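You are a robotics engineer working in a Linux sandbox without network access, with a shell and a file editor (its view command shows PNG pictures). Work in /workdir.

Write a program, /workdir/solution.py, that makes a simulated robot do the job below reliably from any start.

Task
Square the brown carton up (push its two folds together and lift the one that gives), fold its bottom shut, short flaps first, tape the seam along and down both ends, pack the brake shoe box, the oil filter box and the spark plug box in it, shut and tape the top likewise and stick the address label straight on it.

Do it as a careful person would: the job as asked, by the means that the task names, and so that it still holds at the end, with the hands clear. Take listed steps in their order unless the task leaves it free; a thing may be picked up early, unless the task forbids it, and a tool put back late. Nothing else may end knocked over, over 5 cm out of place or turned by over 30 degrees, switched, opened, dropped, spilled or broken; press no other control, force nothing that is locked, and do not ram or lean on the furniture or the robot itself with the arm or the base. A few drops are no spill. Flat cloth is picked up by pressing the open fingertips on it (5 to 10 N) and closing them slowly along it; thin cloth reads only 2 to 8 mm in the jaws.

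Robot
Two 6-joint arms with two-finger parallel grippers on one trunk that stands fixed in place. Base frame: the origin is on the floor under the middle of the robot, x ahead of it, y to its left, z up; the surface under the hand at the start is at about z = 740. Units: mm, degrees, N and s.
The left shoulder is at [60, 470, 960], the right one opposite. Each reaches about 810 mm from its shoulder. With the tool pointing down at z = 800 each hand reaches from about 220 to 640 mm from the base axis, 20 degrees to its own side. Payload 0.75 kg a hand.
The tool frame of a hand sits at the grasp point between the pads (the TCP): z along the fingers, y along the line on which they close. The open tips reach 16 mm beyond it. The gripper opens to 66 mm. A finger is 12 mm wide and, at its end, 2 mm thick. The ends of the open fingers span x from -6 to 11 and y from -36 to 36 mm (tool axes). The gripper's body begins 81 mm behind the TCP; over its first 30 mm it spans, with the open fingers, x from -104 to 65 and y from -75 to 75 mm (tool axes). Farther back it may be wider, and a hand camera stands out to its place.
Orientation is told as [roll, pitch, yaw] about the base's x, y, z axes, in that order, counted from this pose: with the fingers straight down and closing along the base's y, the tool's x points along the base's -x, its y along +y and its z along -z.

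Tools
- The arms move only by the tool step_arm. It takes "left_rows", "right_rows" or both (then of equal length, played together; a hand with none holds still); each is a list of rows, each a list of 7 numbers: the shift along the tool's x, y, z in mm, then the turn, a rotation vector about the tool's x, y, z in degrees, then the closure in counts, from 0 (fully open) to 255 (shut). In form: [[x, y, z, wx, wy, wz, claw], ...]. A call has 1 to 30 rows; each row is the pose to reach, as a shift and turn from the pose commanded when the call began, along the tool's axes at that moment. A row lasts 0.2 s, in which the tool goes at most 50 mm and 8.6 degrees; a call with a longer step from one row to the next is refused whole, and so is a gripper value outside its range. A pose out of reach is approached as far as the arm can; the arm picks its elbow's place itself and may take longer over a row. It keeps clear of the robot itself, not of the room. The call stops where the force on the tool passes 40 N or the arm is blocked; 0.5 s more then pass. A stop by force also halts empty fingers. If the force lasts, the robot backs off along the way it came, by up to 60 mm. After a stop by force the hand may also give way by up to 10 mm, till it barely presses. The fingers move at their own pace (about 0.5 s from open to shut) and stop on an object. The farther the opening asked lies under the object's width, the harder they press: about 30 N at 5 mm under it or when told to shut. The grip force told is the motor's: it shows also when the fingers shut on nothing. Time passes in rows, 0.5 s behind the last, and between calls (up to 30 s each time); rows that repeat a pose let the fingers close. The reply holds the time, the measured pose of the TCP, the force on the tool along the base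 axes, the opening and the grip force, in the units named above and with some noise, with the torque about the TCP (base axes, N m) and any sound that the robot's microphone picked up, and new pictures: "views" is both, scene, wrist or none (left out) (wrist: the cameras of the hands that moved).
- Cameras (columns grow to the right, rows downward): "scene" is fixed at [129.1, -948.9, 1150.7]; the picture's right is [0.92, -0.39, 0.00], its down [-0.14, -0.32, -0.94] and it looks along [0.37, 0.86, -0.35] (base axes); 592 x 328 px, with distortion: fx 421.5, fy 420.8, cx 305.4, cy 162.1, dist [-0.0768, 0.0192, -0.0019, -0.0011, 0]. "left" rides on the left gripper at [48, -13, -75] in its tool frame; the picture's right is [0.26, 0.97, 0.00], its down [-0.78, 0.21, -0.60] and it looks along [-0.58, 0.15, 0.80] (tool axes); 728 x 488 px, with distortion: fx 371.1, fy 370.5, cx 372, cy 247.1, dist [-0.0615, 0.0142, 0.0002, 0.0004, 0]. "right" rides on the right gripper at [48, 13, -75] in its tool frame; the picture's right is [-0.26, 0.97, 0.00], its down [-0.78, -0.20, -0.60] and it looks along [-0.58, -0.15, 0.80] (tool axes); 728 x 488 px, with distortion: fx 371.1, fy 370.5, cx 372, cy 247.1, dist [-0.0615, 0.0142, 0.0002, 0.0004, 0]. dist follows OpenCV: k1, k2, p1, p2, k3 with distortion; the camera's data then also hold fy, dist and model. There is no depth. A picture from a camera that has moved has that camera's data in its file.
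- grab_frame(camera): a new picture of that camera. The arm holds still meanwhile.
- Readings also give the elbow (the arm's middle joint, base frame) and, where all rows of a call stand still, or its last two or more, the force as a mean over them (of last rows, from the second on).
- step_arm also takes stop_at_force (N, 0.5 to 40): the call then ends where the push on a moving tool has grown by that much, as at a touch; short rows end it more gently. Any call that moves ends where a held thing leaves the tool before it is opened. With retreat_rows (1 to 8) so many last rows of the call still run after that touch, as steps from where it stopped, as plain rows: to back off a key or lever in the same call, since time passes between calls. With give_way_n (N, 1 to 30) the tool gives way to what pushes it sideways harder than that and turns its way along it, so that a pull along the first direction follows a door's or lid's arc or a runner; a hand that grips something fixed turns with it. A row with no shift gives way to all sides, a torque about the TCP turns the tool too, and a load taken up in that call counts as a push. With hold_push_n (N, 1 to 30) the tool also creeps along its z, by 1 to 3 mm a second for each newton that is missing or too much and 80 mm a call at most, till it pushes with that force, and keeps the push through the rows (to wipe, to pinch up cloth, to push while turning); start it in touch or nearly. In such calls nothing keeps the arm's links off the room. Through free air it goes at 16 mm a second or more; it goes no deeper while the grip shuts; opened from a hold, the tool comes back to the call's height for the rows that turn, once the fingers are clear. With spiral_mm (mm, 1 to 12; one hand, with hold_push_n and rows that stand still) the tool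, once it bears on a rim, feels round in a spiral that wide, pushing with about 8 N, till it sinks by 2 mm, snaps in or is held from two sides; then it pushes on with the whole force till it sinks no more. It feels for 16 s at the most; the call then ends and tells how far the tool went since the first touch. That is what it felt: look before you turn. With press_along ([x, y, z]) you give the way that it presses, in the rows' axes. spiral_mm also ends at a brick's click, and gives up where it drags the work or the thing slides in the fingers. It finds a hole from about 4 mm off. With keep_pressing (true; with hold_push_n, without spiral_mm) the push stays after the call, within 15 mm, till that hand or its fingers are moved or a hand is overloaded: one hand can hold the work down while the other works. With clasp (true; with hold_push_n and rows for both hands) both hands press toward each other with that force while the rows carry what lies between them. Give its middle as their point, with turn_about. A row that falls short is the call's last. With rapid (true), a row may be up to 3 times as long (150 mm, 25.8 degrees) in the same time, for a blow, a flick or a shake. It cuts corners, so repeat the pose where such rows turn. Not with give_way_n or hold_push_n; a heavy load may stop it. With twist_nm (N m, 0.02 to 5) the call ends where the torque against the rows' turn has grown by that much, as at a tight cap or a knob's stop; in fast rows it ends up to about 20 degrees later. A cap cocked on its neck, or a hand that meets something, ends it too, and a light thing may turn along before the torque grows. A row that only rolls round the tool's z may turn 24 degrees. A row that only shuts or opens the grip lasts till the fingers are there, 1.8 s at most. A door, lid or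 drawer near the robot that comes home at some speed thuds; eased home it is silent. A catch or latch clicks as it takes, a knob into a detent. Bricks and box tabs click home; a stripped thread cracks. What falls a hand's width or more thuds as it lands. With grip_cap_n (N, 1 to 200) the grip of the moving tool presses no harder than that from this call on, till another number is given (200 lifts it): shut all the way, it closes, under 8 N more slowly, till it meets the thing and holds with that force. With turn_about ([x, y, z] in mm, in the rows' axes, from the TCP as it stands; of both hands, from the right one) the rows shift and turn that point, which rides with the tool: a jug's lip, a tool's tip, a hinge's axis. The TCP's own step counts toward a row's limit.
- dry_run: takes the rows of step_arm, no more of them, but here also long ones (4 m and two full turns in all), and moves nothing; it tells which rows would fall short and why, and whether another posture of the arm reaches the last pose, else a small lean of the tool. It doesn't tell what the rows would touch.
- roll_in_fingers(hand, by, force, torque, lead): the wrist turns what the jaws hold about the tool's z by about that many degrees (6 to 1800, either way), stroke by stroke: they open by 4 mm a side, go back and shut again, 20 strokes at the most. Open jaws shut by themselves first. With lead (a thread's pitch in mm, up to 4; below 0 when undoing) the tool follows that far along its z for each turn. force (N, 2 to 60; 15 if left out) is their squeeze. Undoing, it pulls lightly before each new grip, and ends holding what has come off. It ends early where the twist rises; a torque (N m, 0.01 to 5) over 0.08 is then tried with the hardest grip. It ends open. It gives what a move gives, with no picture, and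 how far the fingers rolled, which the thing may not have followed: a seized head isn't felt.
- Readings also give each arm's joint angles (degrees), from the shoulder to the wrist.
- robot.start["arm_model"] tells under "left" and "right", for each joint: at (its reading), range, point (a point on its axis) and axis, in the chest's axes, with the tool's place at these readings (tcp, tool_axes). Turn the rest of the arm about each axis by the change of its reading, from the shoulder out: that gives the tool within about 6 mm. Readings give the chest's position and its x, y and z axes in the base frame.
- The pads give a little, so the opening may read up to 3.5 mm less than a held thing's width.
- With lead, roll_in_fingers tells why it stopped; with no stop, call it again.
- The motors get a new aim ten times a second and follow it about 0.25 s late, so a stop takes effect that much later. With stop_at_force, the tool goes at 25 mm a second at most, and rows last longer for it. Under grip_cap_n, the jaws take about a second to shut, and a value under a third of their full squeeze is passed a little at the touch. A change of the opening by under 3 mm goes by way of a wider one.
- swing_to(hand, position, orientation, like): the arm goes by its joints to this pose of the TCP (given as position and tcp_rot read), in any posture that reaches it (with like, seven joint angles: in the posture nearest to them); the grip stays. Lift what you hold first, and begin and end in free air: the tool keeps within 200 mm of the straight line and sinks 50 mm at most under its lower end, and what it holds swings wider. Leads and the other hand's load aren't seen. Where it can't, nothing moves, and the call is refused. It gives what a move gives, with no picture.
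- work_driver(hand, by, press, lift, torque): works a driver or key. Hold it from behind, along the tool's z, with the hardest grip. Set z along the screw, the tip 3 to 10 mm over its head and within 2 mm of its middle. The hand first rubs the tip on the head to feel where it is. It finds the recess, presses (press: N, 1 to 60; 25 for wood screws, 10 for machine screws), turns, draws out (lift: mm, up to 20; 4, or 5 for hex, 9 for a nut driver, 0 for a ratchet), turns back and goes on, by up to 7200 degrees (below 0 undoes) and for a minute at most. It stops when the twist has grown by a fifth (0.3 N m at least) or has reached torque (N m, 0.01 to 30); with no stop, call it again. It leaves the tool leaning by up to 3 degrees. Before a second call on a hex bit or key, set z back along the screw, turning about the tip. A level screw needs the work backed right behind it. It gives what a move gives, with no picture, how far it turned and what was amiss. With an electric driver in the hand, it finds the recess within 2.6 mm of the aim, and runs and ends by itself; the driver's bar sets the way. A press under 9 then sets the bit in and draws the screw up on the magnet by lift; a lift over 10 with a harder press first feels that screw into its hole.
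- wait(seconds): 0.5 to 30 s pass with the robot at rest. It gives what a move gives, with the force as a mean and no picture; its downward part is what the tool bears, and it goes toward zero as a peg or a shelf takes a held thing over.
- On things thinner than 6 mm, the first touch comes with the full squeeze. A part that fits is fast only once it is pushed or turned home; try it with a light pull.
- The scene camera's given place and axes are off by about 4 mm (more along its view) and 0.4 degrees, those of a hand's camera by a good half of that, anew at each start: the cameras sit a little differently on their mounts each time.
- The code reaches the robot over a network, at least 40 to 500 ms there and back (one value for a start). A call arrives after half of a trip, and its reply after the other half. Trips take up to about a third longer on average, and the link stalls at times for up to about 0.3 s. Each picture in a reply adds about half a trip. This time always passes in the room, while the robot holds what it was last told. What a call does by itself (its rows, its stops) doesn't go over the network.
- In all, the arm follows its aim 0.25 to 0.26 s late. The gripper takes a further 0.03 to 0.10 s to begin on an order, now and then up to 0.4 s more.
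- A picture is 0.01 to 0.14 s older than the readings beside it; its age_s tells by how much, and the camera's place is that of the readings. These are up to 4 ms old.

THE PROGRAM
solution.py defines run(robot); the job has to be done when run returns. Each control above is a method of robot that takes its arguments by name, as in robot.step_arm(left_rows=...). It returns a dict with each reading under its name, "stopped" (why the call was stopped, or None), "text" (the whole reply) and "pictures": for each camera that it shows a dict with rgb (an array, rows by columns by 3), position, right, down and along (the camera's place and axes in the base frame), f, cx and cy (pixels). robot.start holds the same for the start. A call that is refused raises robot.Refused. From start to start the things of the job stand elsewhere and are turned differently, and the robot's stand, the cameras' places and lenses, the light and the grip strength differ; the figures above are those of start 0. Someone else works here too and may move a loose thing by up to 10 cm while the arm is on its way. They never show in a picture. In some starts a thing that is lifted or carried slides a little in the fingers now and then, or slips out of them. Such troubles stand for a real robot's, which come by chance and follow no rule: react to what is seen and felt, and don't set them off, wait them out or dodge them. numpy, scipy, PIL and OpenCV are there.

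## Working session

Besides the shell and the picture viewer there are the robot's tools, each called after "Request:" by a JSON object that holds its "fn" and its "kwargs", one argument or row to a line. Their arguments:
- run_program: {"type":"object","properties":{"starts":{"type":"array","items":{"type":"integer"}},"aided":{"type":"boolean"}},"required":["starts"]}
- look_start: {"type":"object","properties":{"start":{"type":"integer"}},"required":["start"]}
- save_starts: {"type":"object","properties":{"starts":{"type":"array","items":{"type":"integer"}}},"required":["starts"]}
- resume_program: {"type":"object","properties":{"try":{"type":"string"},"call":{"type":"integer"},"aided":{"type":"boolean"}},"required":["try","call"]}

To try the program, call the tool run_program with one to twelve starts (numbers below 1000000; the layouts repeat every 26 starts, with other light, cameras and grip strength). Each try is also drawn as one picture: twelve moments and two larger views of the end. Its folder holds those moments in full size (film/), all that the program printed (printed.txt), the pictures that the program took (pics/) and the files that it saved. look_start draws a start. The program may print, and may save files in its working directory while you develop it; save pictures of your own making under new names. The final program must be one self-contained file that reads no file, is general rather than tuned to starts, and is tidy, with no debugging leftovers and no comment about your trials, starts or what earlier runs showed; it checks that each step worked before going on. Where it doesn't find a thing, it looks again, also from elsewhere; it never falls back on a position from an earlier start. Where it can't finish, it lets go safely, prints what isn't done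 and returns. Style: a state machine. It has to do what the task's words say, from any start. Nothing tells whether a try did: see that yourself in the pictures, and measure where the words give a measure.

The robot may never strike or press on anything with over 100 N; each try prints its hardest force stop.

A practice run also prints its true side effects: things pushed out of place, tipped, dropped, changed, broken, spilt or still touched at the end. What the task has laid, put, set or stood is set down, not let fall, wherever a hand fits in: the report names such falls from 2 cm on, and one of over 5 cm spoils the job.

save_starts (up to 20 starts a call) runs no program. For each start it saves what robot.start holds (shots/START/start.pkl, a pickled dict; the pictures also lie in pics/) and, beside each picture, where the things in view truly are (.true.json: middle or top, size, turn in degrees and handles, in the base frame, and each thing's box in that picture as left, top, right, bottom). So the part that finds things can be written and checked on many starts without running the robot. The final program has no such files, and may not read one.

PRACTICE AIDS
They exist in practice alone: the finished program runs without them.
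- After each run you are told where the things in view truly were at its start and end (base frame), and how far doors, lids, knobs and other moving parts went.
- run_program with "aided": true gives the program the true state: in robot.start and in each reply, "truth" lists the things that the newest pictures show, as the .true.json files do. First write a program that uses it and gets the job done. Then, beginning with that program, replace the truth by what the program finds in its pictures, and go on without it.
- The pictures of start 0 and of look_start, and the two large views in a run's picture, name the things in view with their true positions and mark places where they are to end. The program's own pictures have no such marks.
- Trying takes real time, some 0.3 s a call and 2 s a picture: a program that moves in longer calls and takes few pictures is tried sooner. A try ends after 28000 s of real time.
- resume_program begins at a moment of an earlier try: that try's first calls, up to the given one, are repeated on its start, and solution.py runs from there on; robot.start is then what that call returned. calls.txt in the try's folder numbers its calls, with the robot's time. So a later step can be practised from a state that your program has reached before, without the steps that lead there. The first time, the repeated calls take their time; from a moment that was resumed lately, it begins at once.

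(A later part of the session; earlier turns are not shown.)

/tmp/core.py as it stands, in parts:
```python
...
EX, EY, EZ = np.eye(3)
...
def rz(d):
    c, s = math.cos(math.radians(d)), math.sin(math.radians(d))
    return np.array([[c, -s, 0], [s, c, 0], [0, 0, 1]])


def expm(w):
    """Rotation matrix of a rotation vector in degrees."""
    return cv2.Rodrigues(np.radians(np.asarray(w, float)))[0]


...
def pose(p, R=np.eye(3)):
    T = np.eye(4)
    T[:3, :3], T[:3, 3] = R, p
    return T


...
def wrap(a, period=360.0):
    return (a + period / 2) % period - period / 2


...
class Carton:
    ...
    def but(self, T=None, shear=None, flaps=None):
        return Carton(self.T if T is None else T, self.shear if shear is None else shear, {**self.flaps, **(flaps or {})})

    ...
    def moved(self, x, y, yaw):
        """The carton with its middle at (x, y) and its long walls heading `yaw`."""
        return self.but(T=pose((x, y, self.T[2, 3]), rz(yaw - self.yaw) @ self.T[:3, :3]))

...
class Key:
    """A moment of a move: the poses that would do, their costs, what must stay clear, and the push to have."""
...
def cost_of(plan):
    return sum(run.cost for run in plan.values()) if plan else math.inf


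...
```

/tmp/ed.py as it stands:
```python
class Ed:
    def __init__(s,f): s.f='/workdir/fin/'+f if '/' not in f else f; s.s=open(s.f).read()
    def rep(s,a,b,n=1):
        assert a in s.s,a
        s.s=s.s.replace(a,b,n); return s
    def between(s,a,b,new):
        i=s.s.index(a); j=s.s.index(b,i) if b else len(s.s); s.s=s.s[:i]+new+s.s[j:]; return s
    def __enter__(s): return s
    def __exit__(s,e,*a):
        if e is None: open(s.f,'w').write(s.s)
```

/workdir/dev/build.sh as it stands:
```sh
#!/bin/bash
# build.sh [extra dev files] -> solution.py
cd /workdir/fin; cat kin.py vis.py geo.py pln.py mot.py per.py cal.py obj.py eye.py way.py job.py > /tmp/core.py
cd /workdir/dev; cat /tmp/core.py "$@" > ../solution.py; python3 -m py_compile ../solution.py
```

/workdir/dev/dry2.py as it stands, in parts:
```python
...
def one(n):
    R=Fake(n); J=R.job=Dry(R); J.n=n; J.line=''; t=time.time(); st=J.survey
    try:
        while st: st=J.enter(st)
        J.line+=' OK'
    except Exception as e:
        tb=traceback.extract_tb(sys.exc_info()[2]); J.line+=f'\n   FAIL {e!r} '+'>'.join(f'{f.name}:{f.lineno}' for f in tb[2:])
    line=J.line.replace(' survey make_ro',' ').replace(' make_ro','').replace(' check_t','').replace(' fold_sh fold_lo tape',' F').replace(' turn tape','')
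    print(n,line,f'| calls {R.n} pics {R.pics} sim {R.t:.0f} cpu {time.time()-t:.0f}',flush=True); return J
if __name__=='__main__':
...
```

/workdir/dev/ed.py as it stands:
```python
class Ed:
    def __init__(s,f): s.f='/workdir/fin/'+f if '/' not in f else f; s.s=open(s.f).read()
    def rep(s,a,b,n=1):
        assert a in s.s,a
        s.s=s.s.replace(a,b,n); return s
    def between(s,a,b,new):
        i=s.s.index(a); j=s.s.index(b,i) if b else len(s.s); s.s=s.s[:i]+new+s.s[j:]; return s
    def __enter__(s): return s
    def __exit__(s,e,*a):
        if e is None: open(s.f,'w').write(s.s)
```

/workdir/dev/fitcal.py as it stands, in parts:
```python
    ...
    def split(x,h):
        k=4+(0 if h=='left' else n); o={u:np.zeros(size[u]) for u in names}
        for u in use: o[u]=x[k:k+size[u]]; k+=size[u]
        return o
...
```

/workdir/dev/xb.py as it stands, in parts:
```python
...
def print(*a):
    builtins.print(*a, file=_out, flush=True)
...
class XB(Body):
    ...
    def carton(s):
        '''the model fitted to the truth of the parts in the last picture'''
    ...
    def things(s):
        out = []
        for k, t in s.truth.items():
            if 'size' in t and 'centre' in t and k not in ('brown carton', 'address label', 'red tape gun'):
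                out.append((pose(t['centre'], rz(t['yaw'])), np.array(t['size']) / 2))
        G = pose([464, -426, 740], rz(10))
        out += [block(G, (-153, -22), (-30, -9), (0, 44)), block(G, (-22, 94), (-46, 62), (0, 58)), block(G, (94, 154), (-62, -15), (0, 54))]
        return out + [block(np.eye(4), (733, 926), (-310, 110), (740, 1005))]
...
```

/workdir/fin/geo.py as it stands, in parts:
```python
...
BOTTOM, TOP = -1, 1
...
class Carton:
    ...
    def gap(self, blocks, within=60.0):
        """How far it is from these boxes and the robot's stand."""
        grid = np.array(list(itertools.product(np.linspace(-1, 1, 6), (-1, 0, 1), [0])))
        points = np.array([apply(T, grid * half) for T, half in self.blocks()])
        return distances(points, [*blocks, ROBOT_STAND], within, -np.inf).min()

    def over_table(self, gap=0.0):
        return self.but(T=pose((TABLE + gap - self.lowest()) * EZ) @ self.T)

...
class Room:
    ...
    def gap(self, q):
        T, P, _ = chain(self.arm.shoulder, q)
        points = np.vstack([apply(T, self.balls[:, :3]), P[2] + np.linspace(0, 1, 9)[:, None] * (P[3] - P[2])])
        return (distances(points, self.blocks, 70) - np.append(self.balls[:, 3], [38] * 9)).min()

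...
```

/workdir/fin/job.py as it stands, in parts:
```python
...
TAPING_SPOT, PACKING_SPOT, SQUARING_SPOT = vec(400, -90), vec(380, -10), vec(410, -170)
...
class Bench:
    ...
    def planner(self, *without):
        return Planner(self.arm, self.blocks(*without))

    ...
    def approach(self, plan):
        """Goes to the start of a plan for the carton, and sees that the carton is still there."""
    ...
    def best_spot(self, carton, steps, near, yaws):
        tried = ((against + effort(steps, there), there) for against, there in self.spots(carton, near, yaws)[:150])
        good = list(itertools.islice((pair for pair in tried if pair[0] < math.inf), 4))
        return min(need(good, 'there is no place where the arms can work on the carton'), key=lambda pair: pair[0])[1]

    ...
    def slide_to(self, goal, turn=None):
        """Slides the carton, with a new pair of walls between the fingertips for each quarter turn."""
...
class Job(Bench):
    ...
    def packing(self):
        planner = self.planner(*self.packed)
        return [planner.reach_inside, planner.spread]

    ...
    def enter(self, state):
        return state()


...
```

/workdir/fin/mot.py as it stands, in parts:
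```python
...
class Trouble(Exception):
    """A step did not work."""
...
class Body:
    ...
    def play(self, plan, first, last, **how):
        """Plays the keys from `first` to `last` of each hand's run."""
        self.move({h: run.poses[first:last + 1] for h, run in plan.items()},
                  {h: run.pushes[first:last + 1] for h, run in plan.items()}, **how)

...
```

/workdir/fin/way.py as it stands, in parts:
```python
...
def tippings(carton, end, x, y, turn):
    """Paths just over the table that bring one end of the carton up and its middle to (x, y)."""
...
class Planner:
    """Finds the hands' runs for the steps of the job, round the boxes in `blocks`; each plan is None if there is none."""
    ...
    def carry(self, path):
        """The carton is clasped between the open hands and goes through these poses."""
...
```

```bash
cd /workdir/dev; cat > t_flip.py <<'EOF'
exec(open('/workdir/dev/dry2.py').read().split("if __name__")[0])
def load(n,st): return pickle.load(open(f'/tmp/dj/{n}_{st}.pkl','rb'))
def why(J,keys_fn):
    pass
if __name__=='__main__':
  for n in map(int,sys.argv[1:]):
    J=load(n,'flip'); k=J.carton; print(n,k.T[:3,3],k.yaw,{a:b.T[:2,3].round() for a,b in J.things.items()})
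    turned=next(tippings(k,TOP,*k.T[:2,3],0))[-1].over_table()
    goal=J.best_spot(turned,J.packing(),PACKING_SPOT,(-100,-90,-110)); turn=wrap(goal.yaw-turned.yaw); print(' goal',goal.T[:2,3],goal.yaw,turn)
    P=J.planner()
    for x,y,t in ((*goal.T[:2,3],turn),(*TAPING_SPOT,0),(*k.T[:2,3],0)):
        for path in tippings(k,TOP,x,y,t):
            gaps=[p.gap(P.blocks) for p in path]; print('  ',x,y,t,'mingap %.0f at %d/%d'%(min(gaps),np.argmin(gaps),len(gaps)),'stand %.0f'%min(p.gap([]) for p in path),cost_of(P.carry(path)))
EOF
python3 t_flip.py 10 7; grep -n "ROBOT_STAND" ../fin/geo.py | head -2
```

```text
10 [ 400.  -110.   866.8] 73.0 {'label feeder': array([546.,  83.]), 'address label': array([546.,  83.]), 'oil filter box': array([389., 241.]), 'spark plug box': array([309., 276.]), 'leaflet': array([ 561., -271.]), 'brake shoe box': array([430., 390.]), 'tape gun': array([ 352., -496.])}
 goal [320.  10.] 80.00000000000001 7.0
   320.0 10.0 7.0 mingap 1 at 10/18 stand 42 inf
   320.0 10.0 7.0 mingap 9 at 14/18 stand 56 inf
   320.0 10.0 7.0 mingap -8 at 11/18 stand -8 inf
   320.0 10.0 7.0 mingap 9 at 14/18 stand 56 inf
   400.0 -90.0 0 mingap 16 at 8/16 stand 60 inf
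   400.0 -90.0 0 mingap 19 at 14/16 stand 60 inf
   400.0 -90.0 0 mingap 19 at 14/16 stand 57 inf
   400.0 -90.0 0 mingap 19 at 14/16 stand 57 inf
   400.0 -110.0 0 mingap 29 at 8/16 stand 60 inf
   400.0 -110.0 0 mingap 29 at 7/16 stand 60 inf
   400.0 -110.0 0 mingap 37 at 14/16 stand 57 inf
   400.0 -110.0 0 mingap 37 at 13/16 stand 57 inf
7 [400.  -90.  866.8] 73.0 {'label feeder': array([521., 220.]), 'address label': array([521., 220.]), 'oil filter box': array([376., 312.]), 'brake shoe box': array([310., 430.]), 'spark plug box': array([270., 250.]), 'tape gun': array([ 414., -426.])}
 goal [380.  10.] 80.00000000000001 7.0
   380.0 10.0 7.0 mingap 45 at 13/18 stand 60 inf
   380.0 10.0 7.0 mingap 47 at 16/18 stand 60 inf
   380.0 10.0 7.0 mingap 47 at 12/18 stand 47 inf
   380.0 10.0 7.0 mingap 47 at 16/18 stand 57 inf
   400.0 -90.0 0 mingap 60 at 0/16 stand 60 93.25958125747746
   400.0 -90.0 0 mingap 60 at 0/16 stand 60 93.86951914381228
   400.0 -90.0 0 mingap 57 at 10/16 stand 57 inf
   400.0 -90.0 0 mingap 57 at 9/16 stand 57 inf
   400.0 -90.0 0 mingap 60 at 0/16 stand 60 93.25958125747746
   400.0 -90.0 0 mingap 60 at 0/16 stand 60 93.86951914381228
   400.0 -90.0 0 mingap 57 at 10/16 stand 57 inf
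   400.0 -90.0 0 mingap 57 at 9/16 stand 57 inf
67:ROBOT_STAND = block(np.eye(4), (-400, 168), (-700, 700), (700, 850))
125:        return distances(points, [*blocks, ROBOT_STAND], within, -np.inf).min()
```

```bash
cd /workdir/dev; cat > t_flip2.py <<'EOF'
exec(open('/workdir/dev/t_flip.py').read().split("if __name__=='__main__':\n  for")[0])
J=load(10,'flip'); k0=J.carton
def dbg(P,path):
    log=[]
    o=Key.options
    def opt(s,arm,more=(),most=200):
        r=o(s,arm,more,most); log.append(f'{arm.hand[0]}{len(r[0])}'); return r
    Key.options=opt; c=cost_of(P.carry(path)); Key.options=o; return c,' '.join(log)
for P,nm in ((J.planner(),'all'),(Planner(J.arm,[]),'none')):
    for path in list(tippings(k0,TOP,*k0.T[:2,3],0))[::2]: print(nm,dbg(P,path))
P=Planner(J.arm,[])
for yaw in (73,90,107):
  print(yaw)
  for x in (320,360,400,440):
    print(x,*['%4.0f/%4.0f'%tuple(cost_of(P.carry(p)) for p in list(tippings(k,TOP,x,y,0))[::2]) for y in (-150,-100,-50,0,50) for k in [k0.moved(x,y,yaw)]])
EOF
python3 t_flip2.py; grep -n "Q_LO\b" ../fin/kin.py | head -3
```

```text
all (inf, 'l13 l11 l11 l14 l14 l16 l17 l13 l15 l12 l6 l9 l0 l7 l9 l9 l8 l8 l11 l11 l12 l15 l11 l8 l10 l10 l6 l8 l6 l0')
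all (inf, 'l13 l11 l11 l14 l14 l15 l16 l10 l1 l5 l5 l6 l7 l7 l7 l7 l3 l0 l7 l9 l9 l8 l8 l14 l16 l6 l12 l9 l5 l7 l5 l0')
none (28.989070075146763, 'l20 l19 l19 l21 l21 l22 l22 l17 l18 l20 l20 l22 l18 l16 l16 l16 l14 l12 l12 l12 r16 r16 r16 r17 r17 r20 r26 r28 r32 r29 r26 r26 r23 r19 r17 r15 r11 r9 r9 r9 l20 l20 l20 l20 l20 l22 l24 l24 l21 l21 l17 l18 l18 l11 l20 l18 l0')
none (41.29426198071619, 'l20 l19 l19 l21 l21 l24 l22 l22 l23 l20 l18 l18 l19 l13 l16 l14 l14 l12 l12 l12 r16 r16 r16 r17 r17 r24 r26 r28 r26 r27 r26 r32 r24 r19 r18 r12 r11 r9 r9 r9 l20 l20 l20 l20 l20 l20 l18 l10 l20 l18 l15 l16 l16 l11 l9 l3 l0')
73
320   36/ inf   37/ inf   36/ inf   36/ inf   38/ inf
360   29/  42   29/  41   29/  41   28/  41   28/  41
400   37/  47   28/  41   26/  40   26/  40   26/  40
440  inf/ inf   39/  49   29/  41   25/  39   24/  39
90
320   26/ inf   27/ inf   28/ inf   27/ inf   27/ inf
360   25/  39   25/  38   24/  38   25/  38   25/  38
400   23/  39   24/  38   24/  38   24/  38   24/  38
440   23/  40   23/  39   23/  38   23/  38   23/  38
107
320  inf/ inf   46/ inf   42/ inf   37/ inf   36/ inf
360   30/ inf   30/ inf   30/ inf   30/  43   30/  42
400   27/ inf   27/ inf   28/  41   29/  39   32/  39
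440   28/  47   29/  40   32/  39   37/  38   48/  39
17:Q_LO = np.array([-175, -104, 2, -175, 7, -175.0])
149:    return float(min((q - Q_LO).min(), (Q_HI - q).min(), q[2] - 22))
```

```bash
cd /workdir/dev; cat > /tmp/e.py <<'EOF'
from ed import Ed
with Ed('way.py') as e:
    e.between("def tippings(","GRIPPED_AT,",'''def tippings(carton, end, via, goal, height=14.0):
    """Paths just over the table that bring one end of the carton up at `via` and go on to `goal` (x, y and turn of each)."""
    axis = EX if abs(carton.T[2, 0]) < 0.5 else EZ
    for angle in (-90, 90, -180, 180):
        if end * (carton.T[:3, :3] @ expm(angle * axis))[2, 1] > 0.9:
            stops = np.array([(*carton.T[:2, 3], 0, 0), (*via, 0), (*via, angle), (*goal, angle)])
            moments = [stops[0]]
            for a, b in zip(stops, stops[1:]):
                moments += list(np.linspace(a, b, 1 + math.ceil(np.abs((b - a) / (40, 40, 15, 15)).max()))[1:])
            path = [carton.but(pose((x, y, 0), rz(turn) @ carton.T[:3, :3] @ expm(roll * axis))) for x, y, turn, roll in moments]
            yield [carton, *[k.over_table(height) for k in path], path[-1].over_table(2)]


''')
with Ed('job.py') as e:
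    e.between("    def tip_over(","        self.approach(plan)\n        count = len(plan['left'].poses)\n        self.body.play(plan, 1, 2, speed=4, hold=2)",'''    def tipping(self, end, goal):
        """The best way to bring one end of the carton up, if it can be done ending at the goal: the plan and the path."""
        planner, best = self.planner(), (math.inf, None, None)
        here, there = (*self.carton.T[:2, 3], 0), (*goal.T[:2, 3], wrap(goal.yaw - self.carton.yaw, 180))
        others = [(x, y, wrap(yaw - self.carton.yaw, 180)) for yaw in (90, 78, 102) for y in (-110, -170, -50) for x in (370, 330, 410, 450)]
        for count, via in enumerate((here, there, *others)):
            for height, to in itertools.product((14, 44), (there, via)):
                against = height / 3 + 25 * (to != there)
                for path in tippings(self.carton, end, via, to, height):
                    plan = planner.carry(path) if against + 20 < best[0] else None
                    best = min(best, (against + cost_of(plan), plan, path), key=lambda option: option[0])
            if best[0] < 45 + 3 * count:
                break
        return best[1:]

    def tip_over(self, end, steps, near, yaws):
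        """Lifts the carton, turns it with that end up and sets it down where the steps can be done."""
        here = (*self.carton.T[:2, 3], 0)
        turned = next(tippings(self.carton, end, here, here))[-1].over_table()
        plan, path = self.tipping(end, self.best_spot(turned, steps, near, yaws))
        if not plan:
            self.slide_to(self.best_spot(self.carton, [], TAPING_SPOT - (30, 20), [-90]))
            raise Trouble('the carton could not be lifted where it stood')
''')
EOF
python3 /tmp/e.py; cat > t_go.py <<'EOF'
# t_go.py state n... : dry run from a pickled state
exec(open('/workdir/dev/dry2.py').read().split("if __name__")[0])
def load(n,st): return pickle.load(open(f'/tmp/dj/{n}_{st}.pkl','rb'))
def go(n):
    J=load(n,sys.argv[1]); J.line=''; st=getattr(J,sys.argv[1]); t=time.time()
    try:
        while st and st.__name__!=os.environ.get('UNTIL'): st=J.enter(st)
        J.line+=' OK'
    except Exception as e:
        tb=traceback.extract_tb(sys.exc_info()[2]); J.line+=f'\n   FAIL {e!r} '+'>'.join(f'{f.name}:{f.lineno}' for f in tb[2:])
    print(n,J.line.replace(' check_t','').replace(' fold_sh fold_lo tape',' F').replace(' turn tape',''),f'cpu {time.time()-t:.0f}',flush=True)
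if __name__=='__main__':
    from multiprocessing import Pool
    with Pool(2) as p: p.map(go,[int(a) for a in sys.argv[2:]],1)
EOF
python3 t_go.py stand 7 10 | cut -c1-400
```

```text
10  stand[to 400,-110,-107] F turn[slide 400,-110,73] flip[to 320,10,80] spread pack(bl)<34,5,90> pack(ol)<-28,15,180> pack(sl)<24,15,90> pack F turn[slide 380,-110,-107] label finish OK cpu 69
7  stand[to 400,-90,-107] F turn[slide 400,-90,73] flip[to 330,-110,90]<27s> spread[slide 380,10,80] pack(bl)<-34,-5,90> pack(ol)<28,10,180> pack(sl)<-24,0,90> pack fold_sh[slide 400,-110,73] fold_lo tape turn[slide 400,-90,-107] label finish OK cpu 100
```

```bash
cd /workdir/dev; ./build.sh wrap.py; cp -r ../fin /tmp/fin058; sed -i 's/with Pool(2) as p/with Pool(int(os.environ.get("NP",2))) as p/' dry2.py; NP=1 nohup nice -n 19 python3 dry2.py 0 1 2 3 4 5 6 8 12 13 14 15 16 17 18 19 20 21 22 23 24 25 > /tmp/dry.txt 2>&1 &
```

```text
(no output)
```

Request:
{"fn": "run_program", "kwargs": {
  "starts": [7,9,10,11],
  "aided": true
}}

```text
start 7: the program ran to its end; ended at 546 s after 208 calls; force stops 0; side effects: none; picture: runs/058_start7/film.png
truly, at the start (base frame, mm): brown carton middle [390.0, -25.0, 742.0], turned -90.0 degrees; brake shoe box middle [325.0, 225.0, 757.0], turned 0.0 degrees; brown carton inside top [345.0, -25.0, 818.0], turned -90.0 degrees; oil filter box middle [376.0, 312.0, 760.0], turned 106.0 degrees; spark plug box middle [283.0, 136.0, 752.0], turned 77.0 degrees; address label middle [495.0, 220.0, 815.0], turned -90.0 degrees; label feeder middle [521.0, 220.0, 777.0], turned -90.0 degrees; brown carton front bottom flap middle [301.0, -25.0, 742.0], turned to 0.0 degrees (shut 90.0, open 0.0); brown carton left bottom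 flap middle [305.0, 10.0, 748.0], turned to 0.0 degrees (shut 90.0, open 0.0); brown carton left wall middle [390.0, 10.0, 748.0], turned to 2.0 degrees (shut 90.0, open 0.0); brown carton back bottom flap middle [301.0, -175.0, 751.0], turned to 0.0 degrees (shut 90.0, open 0.0); brown carton back wall middle [390.0, -175.0, 751.0], turned to 178.0 degrees (shut 90.0, open 0.0); brown carton left top flap middle [475.0, 10.0, 748.0], turned to 0.0 degrees (shut 90.0, open 0.0); brown carton front top flap middle [479.0, -25.0, 742.0], turned to 0.0 degrees (shut 90.0, open 0.0); brown carton back top flap middle [479.0, -175.0, 751.0], turned to 0.0 degrees (shut 90.0, open 0.0); red tape gun middle [414.0, -426.0, 769.0], turned 10.0 degrees
truly, at the end (base frame, mm): brown carton middle [325.0, -46.0, 866.0], turned -127.0 degrees; brake shoe box middle [311.0, 427.0, 757.0], turned 31.0 degrees; brown carton inside top [386.0, -93.0, 911.0], turned -127.0 degrees; spark plug box middle [273.0, 250.0, 752.0], turned 120.0 degrees; address label middle [495.0, 220.0, 815.0], turned -90.0 degrees; brown carton left bottom flap middle [432.0, -34.0, 913.0], turned to 89.7 degrees (shut 90.0, open 0.0); brown carton left wall middle [455.0, -4.0, 866.0], turned to 90.4 degrees (shut 90.0, open 0.0); brown carton front bottom flap middle [356.0, -69.0, 917.0], turned to 89.7 degrees (shut 90.0, open 0.0); brown carton back bottom flap middle [418.0, -115.0, 917.0], turned to 89.9 degrees (shut 90.0, open 0.0); brown carton back wall middle [448.0, -139.0, 866.0], turned to 89.6 degrees (shut 90.0, open 0.0); brown carton right bottom flap middle [342.0, -151.0, 913.0], turned to 89.7 degrees (shut 90.0, open 0.0); brown carton left top flap middle [455.0, -4.0, 782.0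], turned to 0.0 degrees (shut 90.0, open 0.0); brown carton front top flap middle [326.0, -47.0, 778.0], turned to 1.0 degrees (shut 90.0, open 0.0); brown carton right wall middle [319.0, -181.0, 866.0], turned to 90.4 degrees (shut 90.0, open 0.0); brown carton back top flap middle [448.0, -139.0, 778.0], turned to 0.1 degrees (shut 90.0, open 0.0); label feeder middle [521.0, 220.0, 777.0], turned -90.0 degrees
truly, parts that move: brown carton front bottom flap turns from 90 (shut) to 0 (open) degrees: 0 at the start, -4.7 to 89.9 on the way, 89.7 at the end; brown carton left bottom flap turns from 90 (shut) to 0 (open) degrees: 0 at the start, 0 to 162.2 on the way, 89.7 at the end; brown carton left wall turns from 90 (shut) to 0 (open) degrees: 2 at the start, 2 to 135 on the way, 90.4 at the end; brown carton back bottom flap turns from 90 (shut) to 0 (open) degrees: 0 at the start, -1.4 to 90 on the way, 89.9 at the end; brown carton back wall turns from 90 (shut) to 0 (open) degrees: 178 at the start, 45 to 178 on the way, 89.6 at the end; brown carton left top flap turns from 90 (shut) to 0 (open) degrees: 0 at the start, 0 to 0 on the way, 0 at the end; brown carton front top flap turns from 90 (shut) to 0 (open) degrees: 0 at the start, -1.4 to 2.7 on the way, 1 at the end; brown carton back top flap turns from 90 (shut) to 0 (open) degrees: 0 at the start, -0.5 to 3.7 on the way, 0.1 at the end
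tape: stopped in row 16 (right hand): the held thing left the tool; the commanded pose is now the measured one
fold_long: something is where the right hand has to go
fold_long: something is where the right hand has to go
fold_long: something is where the right hand has to go
fold_long: something is where the right hand has to go
fold_long: something is where the right hand has to go
Not done: fold_long and what follows it.

start 9: the program ran to its end; ended at 462 s after 168 calls; force stops 0; side effects: none; picture: runs/058_start9/film.png
truly, at the start (base frame, mm): brown carton middle [490.0, -125.0, 742.0], turned -90.0 degrees; brake shoe box middle [433.0, 308.0, 757.0], turned -24.0 degrees; brown carton inside top [445.0, -125.0, 818.0], turned -90.0 degrees; oil filter box middle [582.0, 229.0, 760.0], turned -34.0 degrees; spark plug box middle [440.0, 102.0, 752.0], turned -180.0 degrees; address label middle [595.0, 120.0, 815.0], turned -90.0 degrees; brown carton front bottom flap middle [401.0, -125.0, 742.0], turned to 0.0 degrees (shut 90.0, open 0.0); brown carton left bottom flap middle [405.0, -90.0, 748.0], turned to 0.0 degrees (shut 90.0, open 0.0); brown carton left wall middle [490.0, -90.0, 748.0], turned to 2.0 degrees (shut 90.0, open 0.0); brown carton back bottom flap middle [401.0, -275.0, 751.0], turned to 0.0 degrees (shut 90.0, open 0.0); brown carton back wall middle [490.0, -275.0, 751.0], turned to 178.0 degrees (shut 90.0, open 0.0); brown carton left top flap middle [575.0, -90.0, 748.0], turned to 0.0 degrees (shut 90.0, open 0.0); brown carton front top flap middle [579.0, -125.0, 742.0], turned to 0.0 degrees (shut 90.0, open 0.0); brown carton back top flap middle [579.0, -275.0, 751.0], turned to 0.0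 degrees (shut 90.0, open 0.0); label feeder middle [621.0, 120.0, 777.0], turned -90.0 degrees; red tape gun middle [514.0, -526.0, 769.0], turned 10.0 degrees
truly, at the end (base frame, mm): brown carton middle [335.0, -11.0, 866.0], turned -116.0 degrees; brake shoe box middle [433.0, 308.0, 757.0], turned -24.0 degrees; brown carton inside top [404.0, -45.0, 911.0], turned -116.0 degrees; oil filter box middle [582.0, 229.0, 760.0], turned -34.0 degrees; address label middle [595.0, 120.0, 815.0], turned -90.0 degrees; brown carton left bottom flap middle [436.0, 20.0, 915.0], turned to 87.5 degrees (shut 90.0, open 0.0); brown carton back bottom flap middle [446.0, -68.0, 941.0], turned to 51.1 degrees (shut 90.0, open 0.0); brown carton left wall middle [453.0, 55.0, 866.0], turned to 89.1 degrees (shut 90.0, open 0.0); brown carton front bottom flap middle [361.0, -24.0, 942.0], turned to 48.9 degrees (shut 90.0, open 0.0); brown carton back wall middle [473.0, -81.0, 866.0], turned to 90.9 degrees (shut 90.0, open 0.0); brown carton right bottom flap middle [372.0, -112.0, 915.0], turned to 87.7 degrees (shut 90.0, open 0.0); brown carton left top flap middle [453.0, 55.0, 782.0], turned to 0.0 degrees (shut 90.0, open 0.0); brown carton right wall middle [355.0, -147.0, 866.0], turned to 89.1 degrees (shut 90.0, open 0.0); brown carton back top flap middle [472.0, -80.0, 778.0], turned to 0.7 degrees (shut 90.0, open 0.0); brown carton front top flap middle [336.0, -12.0, 778.0], turned to 1.4 degrees (shut 90.0, open 0.0); label feeder middle [621.0, 120.0, 777.0], turned -90.0 degrees
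truly, parts that move: brown carton front bottom flap turns from 90 (shut) to 0 (open) degrees: 0 at the start, -4.2 to 86.1 on the way, 48.9 at the end; brown carton left bottom flap turns from 90 (shut) to 0 (open) degrees: 0 at the start, 0 to 160.3 on the way, 87.5 at the end; brown carton left wall turns from 90 (shut) to 0 (open) degrees: 2 at the start, 2 to 135 on the way, 89.1 at the end; brown carton back bottom flap turns from 90 (shut) to 0 (open) degrees: 0 at the start, 0 to 86.9 on the way, 51.1 at the end; brown carton back wall turns from 90 (shut) to 0 (open) degrees: 178 at the start, 45 to 178 on the way, 90.9 at the end; brown carton left top flap turns from 90 (shut) to 0 (open) degrees: 0 at the start, 0 to 0 on the way, 0 at the end; brown carton front top flap turns from 90 (shut) to 0 (open) degrees: 0 at the start, -0.5 to 3.7 on the way, 1.4 at the end; brown carton back top flap turns from 90 (shut) to 0 (open) degrees: 0 at the start, 0 to 4.1 on the way, 0.7 at the end
tape: stopped in row 10 (right hand): the held thing left the tool; the commanded pose is now the measured one
fold_long: the long flaps do not lie flat
fold_long: the long flaps do not lie flat
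fold_long: the long flaps do not lie flat
fold_long: the tape gun has slipped out of the fingers
fold_long: the long flaps do not lie flat
Not done: fold_long and what follows it.

start 10: the program ran to its end; ended at 298 s after 134 calls; force stops 5, the hardest at 40 N; side effects: none; picture: runs/058_start10/film.png
truly, at the start (base frame, mm): brown carton middle [266.0, -115.0, 742.0], turned -84.0 degrees; brake shoe box middle [324.0, 99.0, 757.0], turned -40.0 degrees; brown carton inside top [222.0, -120.0, 818.0], turned -84.0 degrees; oil filter box middle [389.0, 241.0, 760.0], turned 60.0 degrees; spark plug box middle [309.0, 276.0, 752.0], turned 103.0 degrees; address label middle [520.0, 83.0, 815.0], turned -90.0 degrees; brown carton left top flap middle [347.0, -72.0, 748.0], turned to 0.0 degrees (shut 90.0, open 0.0); brown carton front top flap middle [355.0, -106.0, 742.0], turned to 0.0 degrees (shut 90.0, open 0.0); brown carton left wall middle [263.0, -80.0, 748.0], turned to 2.0 degrees (shut 90.0, open 0.0); brown carton back top flap middle [370.0, -255.0, 751.0], turned to 0.0 degrees (shut 90.0, open 0.0); brown carton back wall middle [282.0, -264.0, 751.0], turned to 178.0 degrees (shut 90.0, open 0.0); brown carton left bottom flap middle [178.0, -89.0, 748.0], turned to 0.0 degrees (shut 90.0, open 0.0); brown carton back bottom flap middle [193.0, -273.0, 751.0], turned to 0.0 degrees (shut 90.0, open 0.0); label feeder middle [546.0, 83.0, 777.0], turned -90.0 degrees; leaflet middle [656.0, -281.0, 873.0], turned -96.0 degrees; red tape gun middle [352.0, -496.0, 769.0], turned 22.0 degrees
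truly, at the end (base frame, mm): brake shoe box middle [449.0, 353.0, 757.0], turned -30.0 degrees; brown carton inside top [233.0, -117.0, 818.0], turned -85.0 degrees; oil filter box middle [389.0, 241.0, 760.0], turned 60.0 degrees; spark plug box middle [309.0, 276.0, 752.0], turned 103.0 degrees; address label middle [520.0, 83.0, 815.0], turned -90.0 degrees; brown carton back bottom flap middle [203.0, -270.0, 751.0], turned to -0.0 degrees (shut 90.0, open 0.0); brown carton left bottom flap middle [189.0, -85.0, 748.0], turned to 0.0 degrees (shut 90.0, open 0.0); brown carton left wall middle [274.0, -77.0, 748.0], turned to 2.0 degrees (shut 90.0, open 0.0); brown carton back wall middle [291.0, -262.0, 751.0], turned to 178.0 degrees (shut 90.0, open 0.0); brown carton front bottom flap middle [189.0, -121.0, 742.0], turned to 0.1 degrees (shut 90.0, open 0.0); brown carton left top flap middle [358.0, -69.0, 748.0], turned to 0.0 degrees (shut 90.0, open 0.0); brown carton front top flap middle [366.0, -104.0, 742.0], turned to 0.1 degrees (shut 90.0, open 0.0); brown carton back top flap middle [380.0, -253.0, 751.0], turned to 0.0 degrees (shut 90.0, open 0.0); red tape gun middle [352.0, -496.0, 769.0], turned 22.0 degrees; label feeder middle [546.0, 83.0, 777.0], turned -90.0 degrees
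truly, parts that move: brown carton left top flap turns from 90 (shut) to 0 (open) degrees: 0 at the start, 0 to 0 on the way, 0 at the end; brown carton front top flap turns from 90 (shut) to 0 (open) degrees: 0 at the start, 0 to 0.1 on the way, 0.1 at the end; brown carton left wall turns from 90 (shut) to 0 (open) degrees: 2 at the start, 2 to 2 on the way, 2 at the end; brown carton back top flap turns from 90 (shut) to 0 (open) degrees: 0 at the start, 0 to 0 on the way, 0 at the end; brown carton back wall turns from 90 (shut) to 0 (open) degrees: 178 at the start, 178 to 178 on the way, 178 at the end; brown carton left bottom flap turns from 90 (shut) to 0 (open) degrees: 0 at the start, 0 to 0 on the way, 0 at the end; brown carton back bottom flap turns from 90 (shut) to 0 (open) degrees: 0 at the start, 0 to 0 on the way, -0 at the end; brown carton front bottom flap turns from 90 (shut) to 0 (open) degrees: 0 at the start, 0 to 0.1 on the way, 0.1 at the end
square: stopped in row 5 (right hand): the force on the tool passed its limit at 40 N (the readings are from after the stop); the commanded pose is now the measured one
square: stopped in row 5 (right hand): the force on the tool passed its limit at 40 N (the readings are from after the stop); the commanded pose is now the measured one
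square: stopped in row 5 (right hand): the force on the tool passed its limit at 40 N (the readings are from after the stop); the commanded pose is now the measured one
square: stopped in row 6 (right hand): the force on the tool passed its limit at 40 N (the readings are from after the stop); the commanded pose is now the measured one
square: stopped in row 4 (right hand): the force on the tool passed its limit at 40 N (the readings are from after the stop); the commanded pose is now the measured one
Not done: square and what follows it.

start 11: the program ran to its end; ended at 1280 s after 494 calls; force stops 1, the hardest at 40 N; side effects: none; picture: runs/058_start11/film.png
truly, at the start (base frame, mm): brown carton middle [440.0, -25.0, 742.0], turned -90.0 degrees; brake shoe box middle [375.0, 225.0, 757.0], turned 0.0 degrees; brown carton inside top [395.0, -25.0, 818.0], turned -90.0 degrees; oil filter box middle [446.0, 360.0, 760.0], turned 148.0 degrees; spark plug box middle [341.0, 160.0, 752.0], turned 167.0 degrees; address label middle [545.0, 220.0, 815.0], turned -90.0 degrees; brown carton front bottom flap middle [351.0, -25.0, 742.0], turned to 0.0 degrees (shut 90.0, open 0.0); brown carton back bottom flap middle [351.0, -175.0, 751.0], turned to 0.0 degrees (shut 90.0, open 0.0); brown carton left bottom flap middle [355.0, 10.0, 748.0], turned to 0.0 degrees (shut 90.0, open 0.0); brown carton back wall middle [440.0, -175.0, 751.0], turned to 178.0 degrees (shut 90.0, open 0.0); brown carton left wall middle [440.0, 10.0, 748.0], turned to 2.0 degrees (shut 90.0, open 0.0); label feeder middle [571.0, 220.0, 777.0], turned -90.0 degrees; brown carton front top flap middle [529.0, -25.0, 742.0], turned to 0.0 degrees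 (shut 90.0, open 0.0); brown carton left top flap middle [525.0, 10.0, 748.0], turned to 0.0 degrees (shut 90.0, open 0.0); brown carton back top flap middle [529.0, -175.0, 751.0], turned to 0.0 degrees (shut 90.0, open 0.0); red tape gun middle [464.0, -426.0, 769.0], turned 10.0 degrees
truly, at the end (base frame, mm): brown carton middle [332.0, 302.0, 783.0], turned 97.0 degrees; brake shoe box middle [303.0, 308.0, 757.0], turned 92.0 degrees; brown carton inside top [420.0, 312.0, 788.0], turned 97.0 degrees; spark plug box middle [329.0, 449.0, 752.0], turned -1.0 degrees; address label middle [545.0, 220.0, 815.0], turned -90.0 degrees; brown carton right top flap middle [337.0, 417.0, 896.0], turned to -1.5 degrees (shut 90.0, open 0.0); brown carton back top flap middle [432.0, 314.0, 948.0], turned to -33.2 degrees (shut 90.0, open 0.0); brown carton front top flap middle [272.0, 296.0, 846.0], turned to -25.1 degrees (shut 90.0, open 0.0); brown carton left top flap middle [363.0, 193.0, 896.0], turned to 0.0 degrees (shut 90.0, open 0.0); brown carton right wall middle [383.0, 421.0, 825.0], turned to 89.8 degrees (shut 90.0, open 0.0); brown carton back wall middle [460.0, 317.0, 867.0], turned to 90.2 degrees (shut 90.0, open 0.0); brown carton right bottom flap middle [413.0, 386.0, 786.0], turned to 89.7 degrees (shut 90.0, open 0.0); brown carton left wall middle [409.0, 199.0, 825.0], turned to 89.8 degrees (shut 90.0, open 0.0); brown carton back bottom flap middle [456.0, 317.0, 804.0], turned to 89.6 degrees (shut 90.0, open 0.0); brown carton front bottom flap middle [391.0, 309.0, 762.0], turned to 89.8 degrees (shut 90.0, open 0.0); brown carton left bottom flap middle [430.0, 240.0, 786.0], turned to 89.7 degrees (shut 90.0, open 0.0)
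truly, parts that move: brown carton front bottom flap turns from 90 (shut) to 0 (open) degrees: 0 at the start, -3.2 to 90.3 on the way, 89.8 at the end; brown carton back bottom flap turns from 90 (shut) to 0 (open) degrees: 0 at the start, -1.3 to 90.3 on the way, 89.6 at the end; brown carton left bottom flap turns from 90 (shut) to 0 (open) degrees: 0 at the start, 0 to 157.1 on the way, 89.7 at the end; brown carton back wall turns from 90 (shut) to 0 (open) degrees: 178 at the start, 45 to 178 on the way, 90.2 at the end; brown carton left wall turns from 90 (shut) to 0 (open) degrees: 2 at the start, 2 to 135 on the way, 89.8 at the end; brown carton front top flap turns from 90 (shut) to 0 (open) degrees: 0 at the start, -53.1 to 1.6 on the way, -25.1 at the end; brown carton left top flap turns from 90 (shut) to 0 (open) degrees: 0 at the start, 0 to 0 on the way, 0 at the end; brown carton back top flap turns from 90 (shut) to 0 (open) degrees: 0 at the start, -51 to 6.3 on the way, -33.2 at the end
make_room: the spark plug box has been moved
tape: the strip of tape is not complete
pack: stopped in row 20 (left hand): the force on the tool passed its limit at 40 N (the readings are from after the stop); the commanded pose is now the measured one
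pack: the brake shoe box is not to be seen
pack: the brake shoe box is not to be seen
pack: the brake shoe box is not to be seen
pack: the brake shoe box is not to be seen
Not done: pack and what follows it.
```

```bash
cd /workdir; for s in 7 9; do echo "--- $s"; cut -c1-170 runs/058_start$s/out.txt | grep -v "fit_carton r150" | sed -n '1,200p' | awk 'NR>0' | grep -E "==|TROUBLE|STOP|hold|span|REFUSED" | head -44; done; cut -c1-330 /tmp/dry.txt
```

```text
--- 7
#0 t0 cpu1 == survey
#31 t69 cpu32 == make_room
#48 t126 cpu33 == make_room
#65 t156 cpu35 == make_room
#65 t156 cpu35 == square
  #85 span 376.0
  #87 span 365.5
#96 t239 cpu44 == stand
#109 t291 cpu58 == fold_short
  #114 STOP stopped in row 4 (left hand): the held thing left the tool; the commanded pose is now the measured one in <lambda>:2472>fold_short:2161>move:663>call2:2422
#123 t321 cpu62 == fold_long
#130 t346 cpu65 == tape
  #138 hold [-99.3  -0.2  26.1  96.   -0.6] 0.70 n188 [ 3.1 -0.1  1.8]
  #143 hold [-101.     0.1   25.4  101.9   -3.3] 0.73 n196 [1.1 1.  2.1]
  #145 hold [-103.6    0.3   22.2  103.5    2.9] 0.63 n176 [4.  2.3 1.6]
  #148 hold [-104.     0.8   21.   103.9    3.8] 0.60 n169 [ 3.2  2.  -0.4]
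  #151 hold [-103.7    0.5   24.7  102.3   -3.8] 0.63 n177 [ 1.7  0.6 -1.7]
  #158 hold [-102.8    0.5   26.   102.7   -6. ] 0.63 n178 [ 1.7  0.2 -2.1]
  #168 hold [-105.7    0.7   25.5  109.1   -8.1] 0.31 n76 [24.2 -0.9  0.8]
  #170 STOP stopped in row 16 (right hand): the held thing left the tool; the commanded pose is now the measured one in <lambda>:2472>tape:2232>lay_gun:1991>move:663>call
  #170 TROUBLE stopped in row 16 (right hand): the held thing left the tool; the commanded pose is now the measured one tape:2232>lay_gun:1991>move:663>send:690
#173 t447 cpu73 == tape
#173 t447 cpu73 == fold_long
  #176 TROUBLE something is where the right hand has to go fold_long:2174>approach:1772>begin:1737>travel:703
#180 t469 cpu77 == fold_long
  #183 TROUBLE something is where the right hand has to go fold_long:2174>approach:1772>begin:1737>travel:703
#187 t489 cpu80 == fold_long
  #190 TROUBLE something is where the right hand has to go fold_long:2174>approach:1772>begin:1737>travel:703
#194 t508 cpu82 == fold_long
  #197 TROUBLE something is where the right hand has to go fold_long:2174>approach:1772>begin:1737>travel:703
#201 t527 cpu84 == fold_long
  #204 TROUBLE something is where the right hand has to go fold_long:2174>approach:1772>begin:1737>travel:703
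--- 9
#0 t0 cpu1 == survey
#31 t75 cpu29 == make_room
#50 t145 cpu31 == make_room
#50 t145 cpu31 == square
  #69 span 375.0
  #71 span 363.6
#80 t233 cpu44 == stand
#92 t286 cpu56 == fold_short
  #97 STOP stopped in row 4 (right hand): the held thing left the tool; the commanded pose is now the measured one in <lambda>:2472>fold_short:2161>move:663>call2:2422
#106 t320 cpu60 == fold_long
#113 t346 cpu63 == tape
  #122 STOP stopped in row 10 (right hand): the held thing left the tool; the commanded pose is now the measured one in <lambda>:2472>tape:2209>take_gun:1963>move:663>cal
  #122 TROUBLE stopped in row 10 (right hand): the held thing left the tool; the commanded pose is now the measured one tape:2209>take_gun:1963>move:663>send:690
#125 t370 cpu63 == tape
#125 t370 cpu63 == fold_long
  #131 TROUBLE the long flaps do not lie flat fold_long:2182>need:1694
#134 t390 cpu65 == fold_long
  #139 TROUBLE the long flaps do not lie flat fold_long:2182>need:1694
#142 t406 cpu68 == fold_long
  #147 TROUBLE the long flaps do not lie flat fold_long:2182>need:1694
#150 t423 cpu71 == fold_long
  #158 TROUBLE the tape gun has slipped out of the fingers fold_long:2177>let_go:2353>see_gun:1972>need:1694
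#160 t444 cpu74 == fold_long
  #165 TROUBLE the long flaps do not lie flat fold_long:2182>need:1694
0  (bl)(ol)(sl) square[drag 350,-210,-75][drag 350,-210,-87] stand[to 340,-150,-107] F turn[slide 360,-170,73] flip[to 340,-10,80] spread pack(bl)<-34,-5,90> pack(ol)<28,10,90> pack(sl)<-24,-15,90> pack F turn[slide 360,-170,-107] label[slide 380,-190,-100] finish OK | calls 358 pics 97 sim 1218 cpu 76
1  (bl)(sr)(sl) square[drag 430,-310,-109][drag 430,-310,-109][drag 430,-310,-109][drag 430,-310,-109]
   FAIL Trouble('the arms find no way to do it') square:398>approach:90>begin:54>need:12 | calls 71 pics 16 sim 176 cpu 21
2  (sl) square[drag 350,-190,-87] stand[to 346,-115,-87] F turn[slide 400,-110,73] flip[to 330,-170,90] spread[slide 300,-30,80] pack(bl)<34,5,90> pack
   FAIL Trouble('there is no way to bring the oil filter box to its place') pack:605>move_box:235>need:12 | calls 182 pics 56 sim 618 cpu 73
3  survey
   FAIL KeyError('red tape gun') survey:46 | calls 0 pics 0 sim 0 cpu 0
4  survey
   FAIL KeyError('label feeder') survey:45 | calls 0 pics 0 sim 0 cpu 0
5  (bl)(sl) square[drag 350,-190,-93] stand[to 380,-90,-107] F turn[slide 400,-90,79] flip[to 320,-10,80]<26s> spread pack(bl)<34,5,90><36s> pack(ol)<-28,15,90><37s> pack(sl)<24,10,90> pack F turn[slide 380,-110,-107] label finish OK | calls 325 pics 89 sim 1096 cpu 201
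6  (bl)(sl) square[drag 430,-170,-87] stand[to 440,-70,-107] F turn[slide 440,-70,73] flip[to 420,30,80]<27s> spread pack(bl)<-34,-10,90> pack(ol)<28,10,0> pack(sl)<-24,-15,90> pack fold_sh[slide 440,-90,73] fold_lo tape turn[slide 440,-110,-107] label finish OK | calls 332 pics 93 sim 1124 cpu 149
8  survey
   FAIL KeyError('red tape gun') survey:46 | calls 0 pics 0 sim 0 cpu 0
12  (sl) square[drag 330,-170,-93] stand[to 334,-95,-93] F turn[slide 400,-90,73] flip[to 330,-110,90]<75s> spread[slide 360,-10,80] pack(bl)<34,5,90> pack(ol)<-28,15,0> pack(sl)<24,-10,90> pack F turn[slide 400,-90,-107] label<29s> finish OK | calls 323 pics 93 sim 1115 cpu 226
13  (bl)
   FAIL Trouble('there is no way to bring the spark plug box to its place')om:389>move_box:235>need:12 | calls 15 pics 0 sim 33 cpu 1
14  survey
   FAIL KeyError('red tape gun') survey:46 | calls 0 pics 0 sim 0 cpu 0
15  survey
   FAIL KeyError('red tape gun') survey:46 | calls 0 pics 0 sim 0 cpu 0
16  (ol)(sl) square[drag 350,-170,-87] stand[to 400,-90,-107] F turn[slide 400,-90,73] flip[to 360,-10,80] spread pack(bl)<34,5,90> pack(ol)<-28,15,0> pack(sl)<24,0,90> pack F turn[slide 380,-90,-107] label finish OK | calls 328 pics 89 sim 1108 cpu 73
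17  (bl)(sl) square[drag 350,-210,-87] stand[to 346,-135,-87] fold_sh[slide 360,-150,-107] fold_lo tape turn[slide 380,-150,73] flip[to 300,-10,80] spread pack(bl)<-34,-5,90> pack(ol)<28,-15,90> pack(sl)<-24,-15,90> pack F turn[slide 360,-150,-107] label<25s> finish OK | calls 338 pics 93 sim 1156 cpu 139
18  survey
   FAIL KeyError('red tape gun') survey:46 | calls 0 pics 0 sim 0 cpu 0
19  survey
   FAIL KeyError('brown carton') survey:45 | calls 0 pics 0 sim 0 cpu 0
20  (bl)(ol) square[drag 390,-170,-93] stand[to 400,-90,-107] F
   FAIL Trouble('there is no way for the tape gun') tape:550>lay_gun:305>carry_gun:298>need:12 | calls 94 pics 23 sim 296 cpu 39
21  (bl)(ol)(sl) square[drag 370,-170,-87] stand[to 380,-130,-107] F turn[slide 380,-110,79] flip[to 380,10,80] spread pack(bl)<-34,-5,90> pack(ol)<28,10,180> pack(sl)<-24,-0,90> pack fold_sh[slide 380,-130,73] fold_lo tape turn[slide 380,-130,-101] label[slide 380,-210,-100]
   FAIL Trouble('the arms find no way to do it') label:651>begin:54>need:12 | calls 346 pics 94 sim 1158 cpu 100
22  (ol)(sl) square[drag 430,-150,-93] stand[to 440,-70,-107] F turn[slide 440,-70,73] flip[to 420,30,80] spread pack(bl)<34,5,90> pack(ol)<-28,15,180> pack
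   FAIL Trouble('there is no way to bring the spark plug box to its place') pack:605>move_box:235>need:12 | calls 193 pics 52 sim 641 cpu 45
23  survey
   FAIL KeyError('brown carton') survey:45 | calls 0 pics 0 sim 0 cpu 0
24  survey
   FAIL KeyError('red tape gun') survey:46 | calls 0 pics 0 sim 0 cpu 0
25  survey
   FAIL KeyError('red tape gun') survey:46 | calls 0 pics 0 sim 0 cpu 0
```

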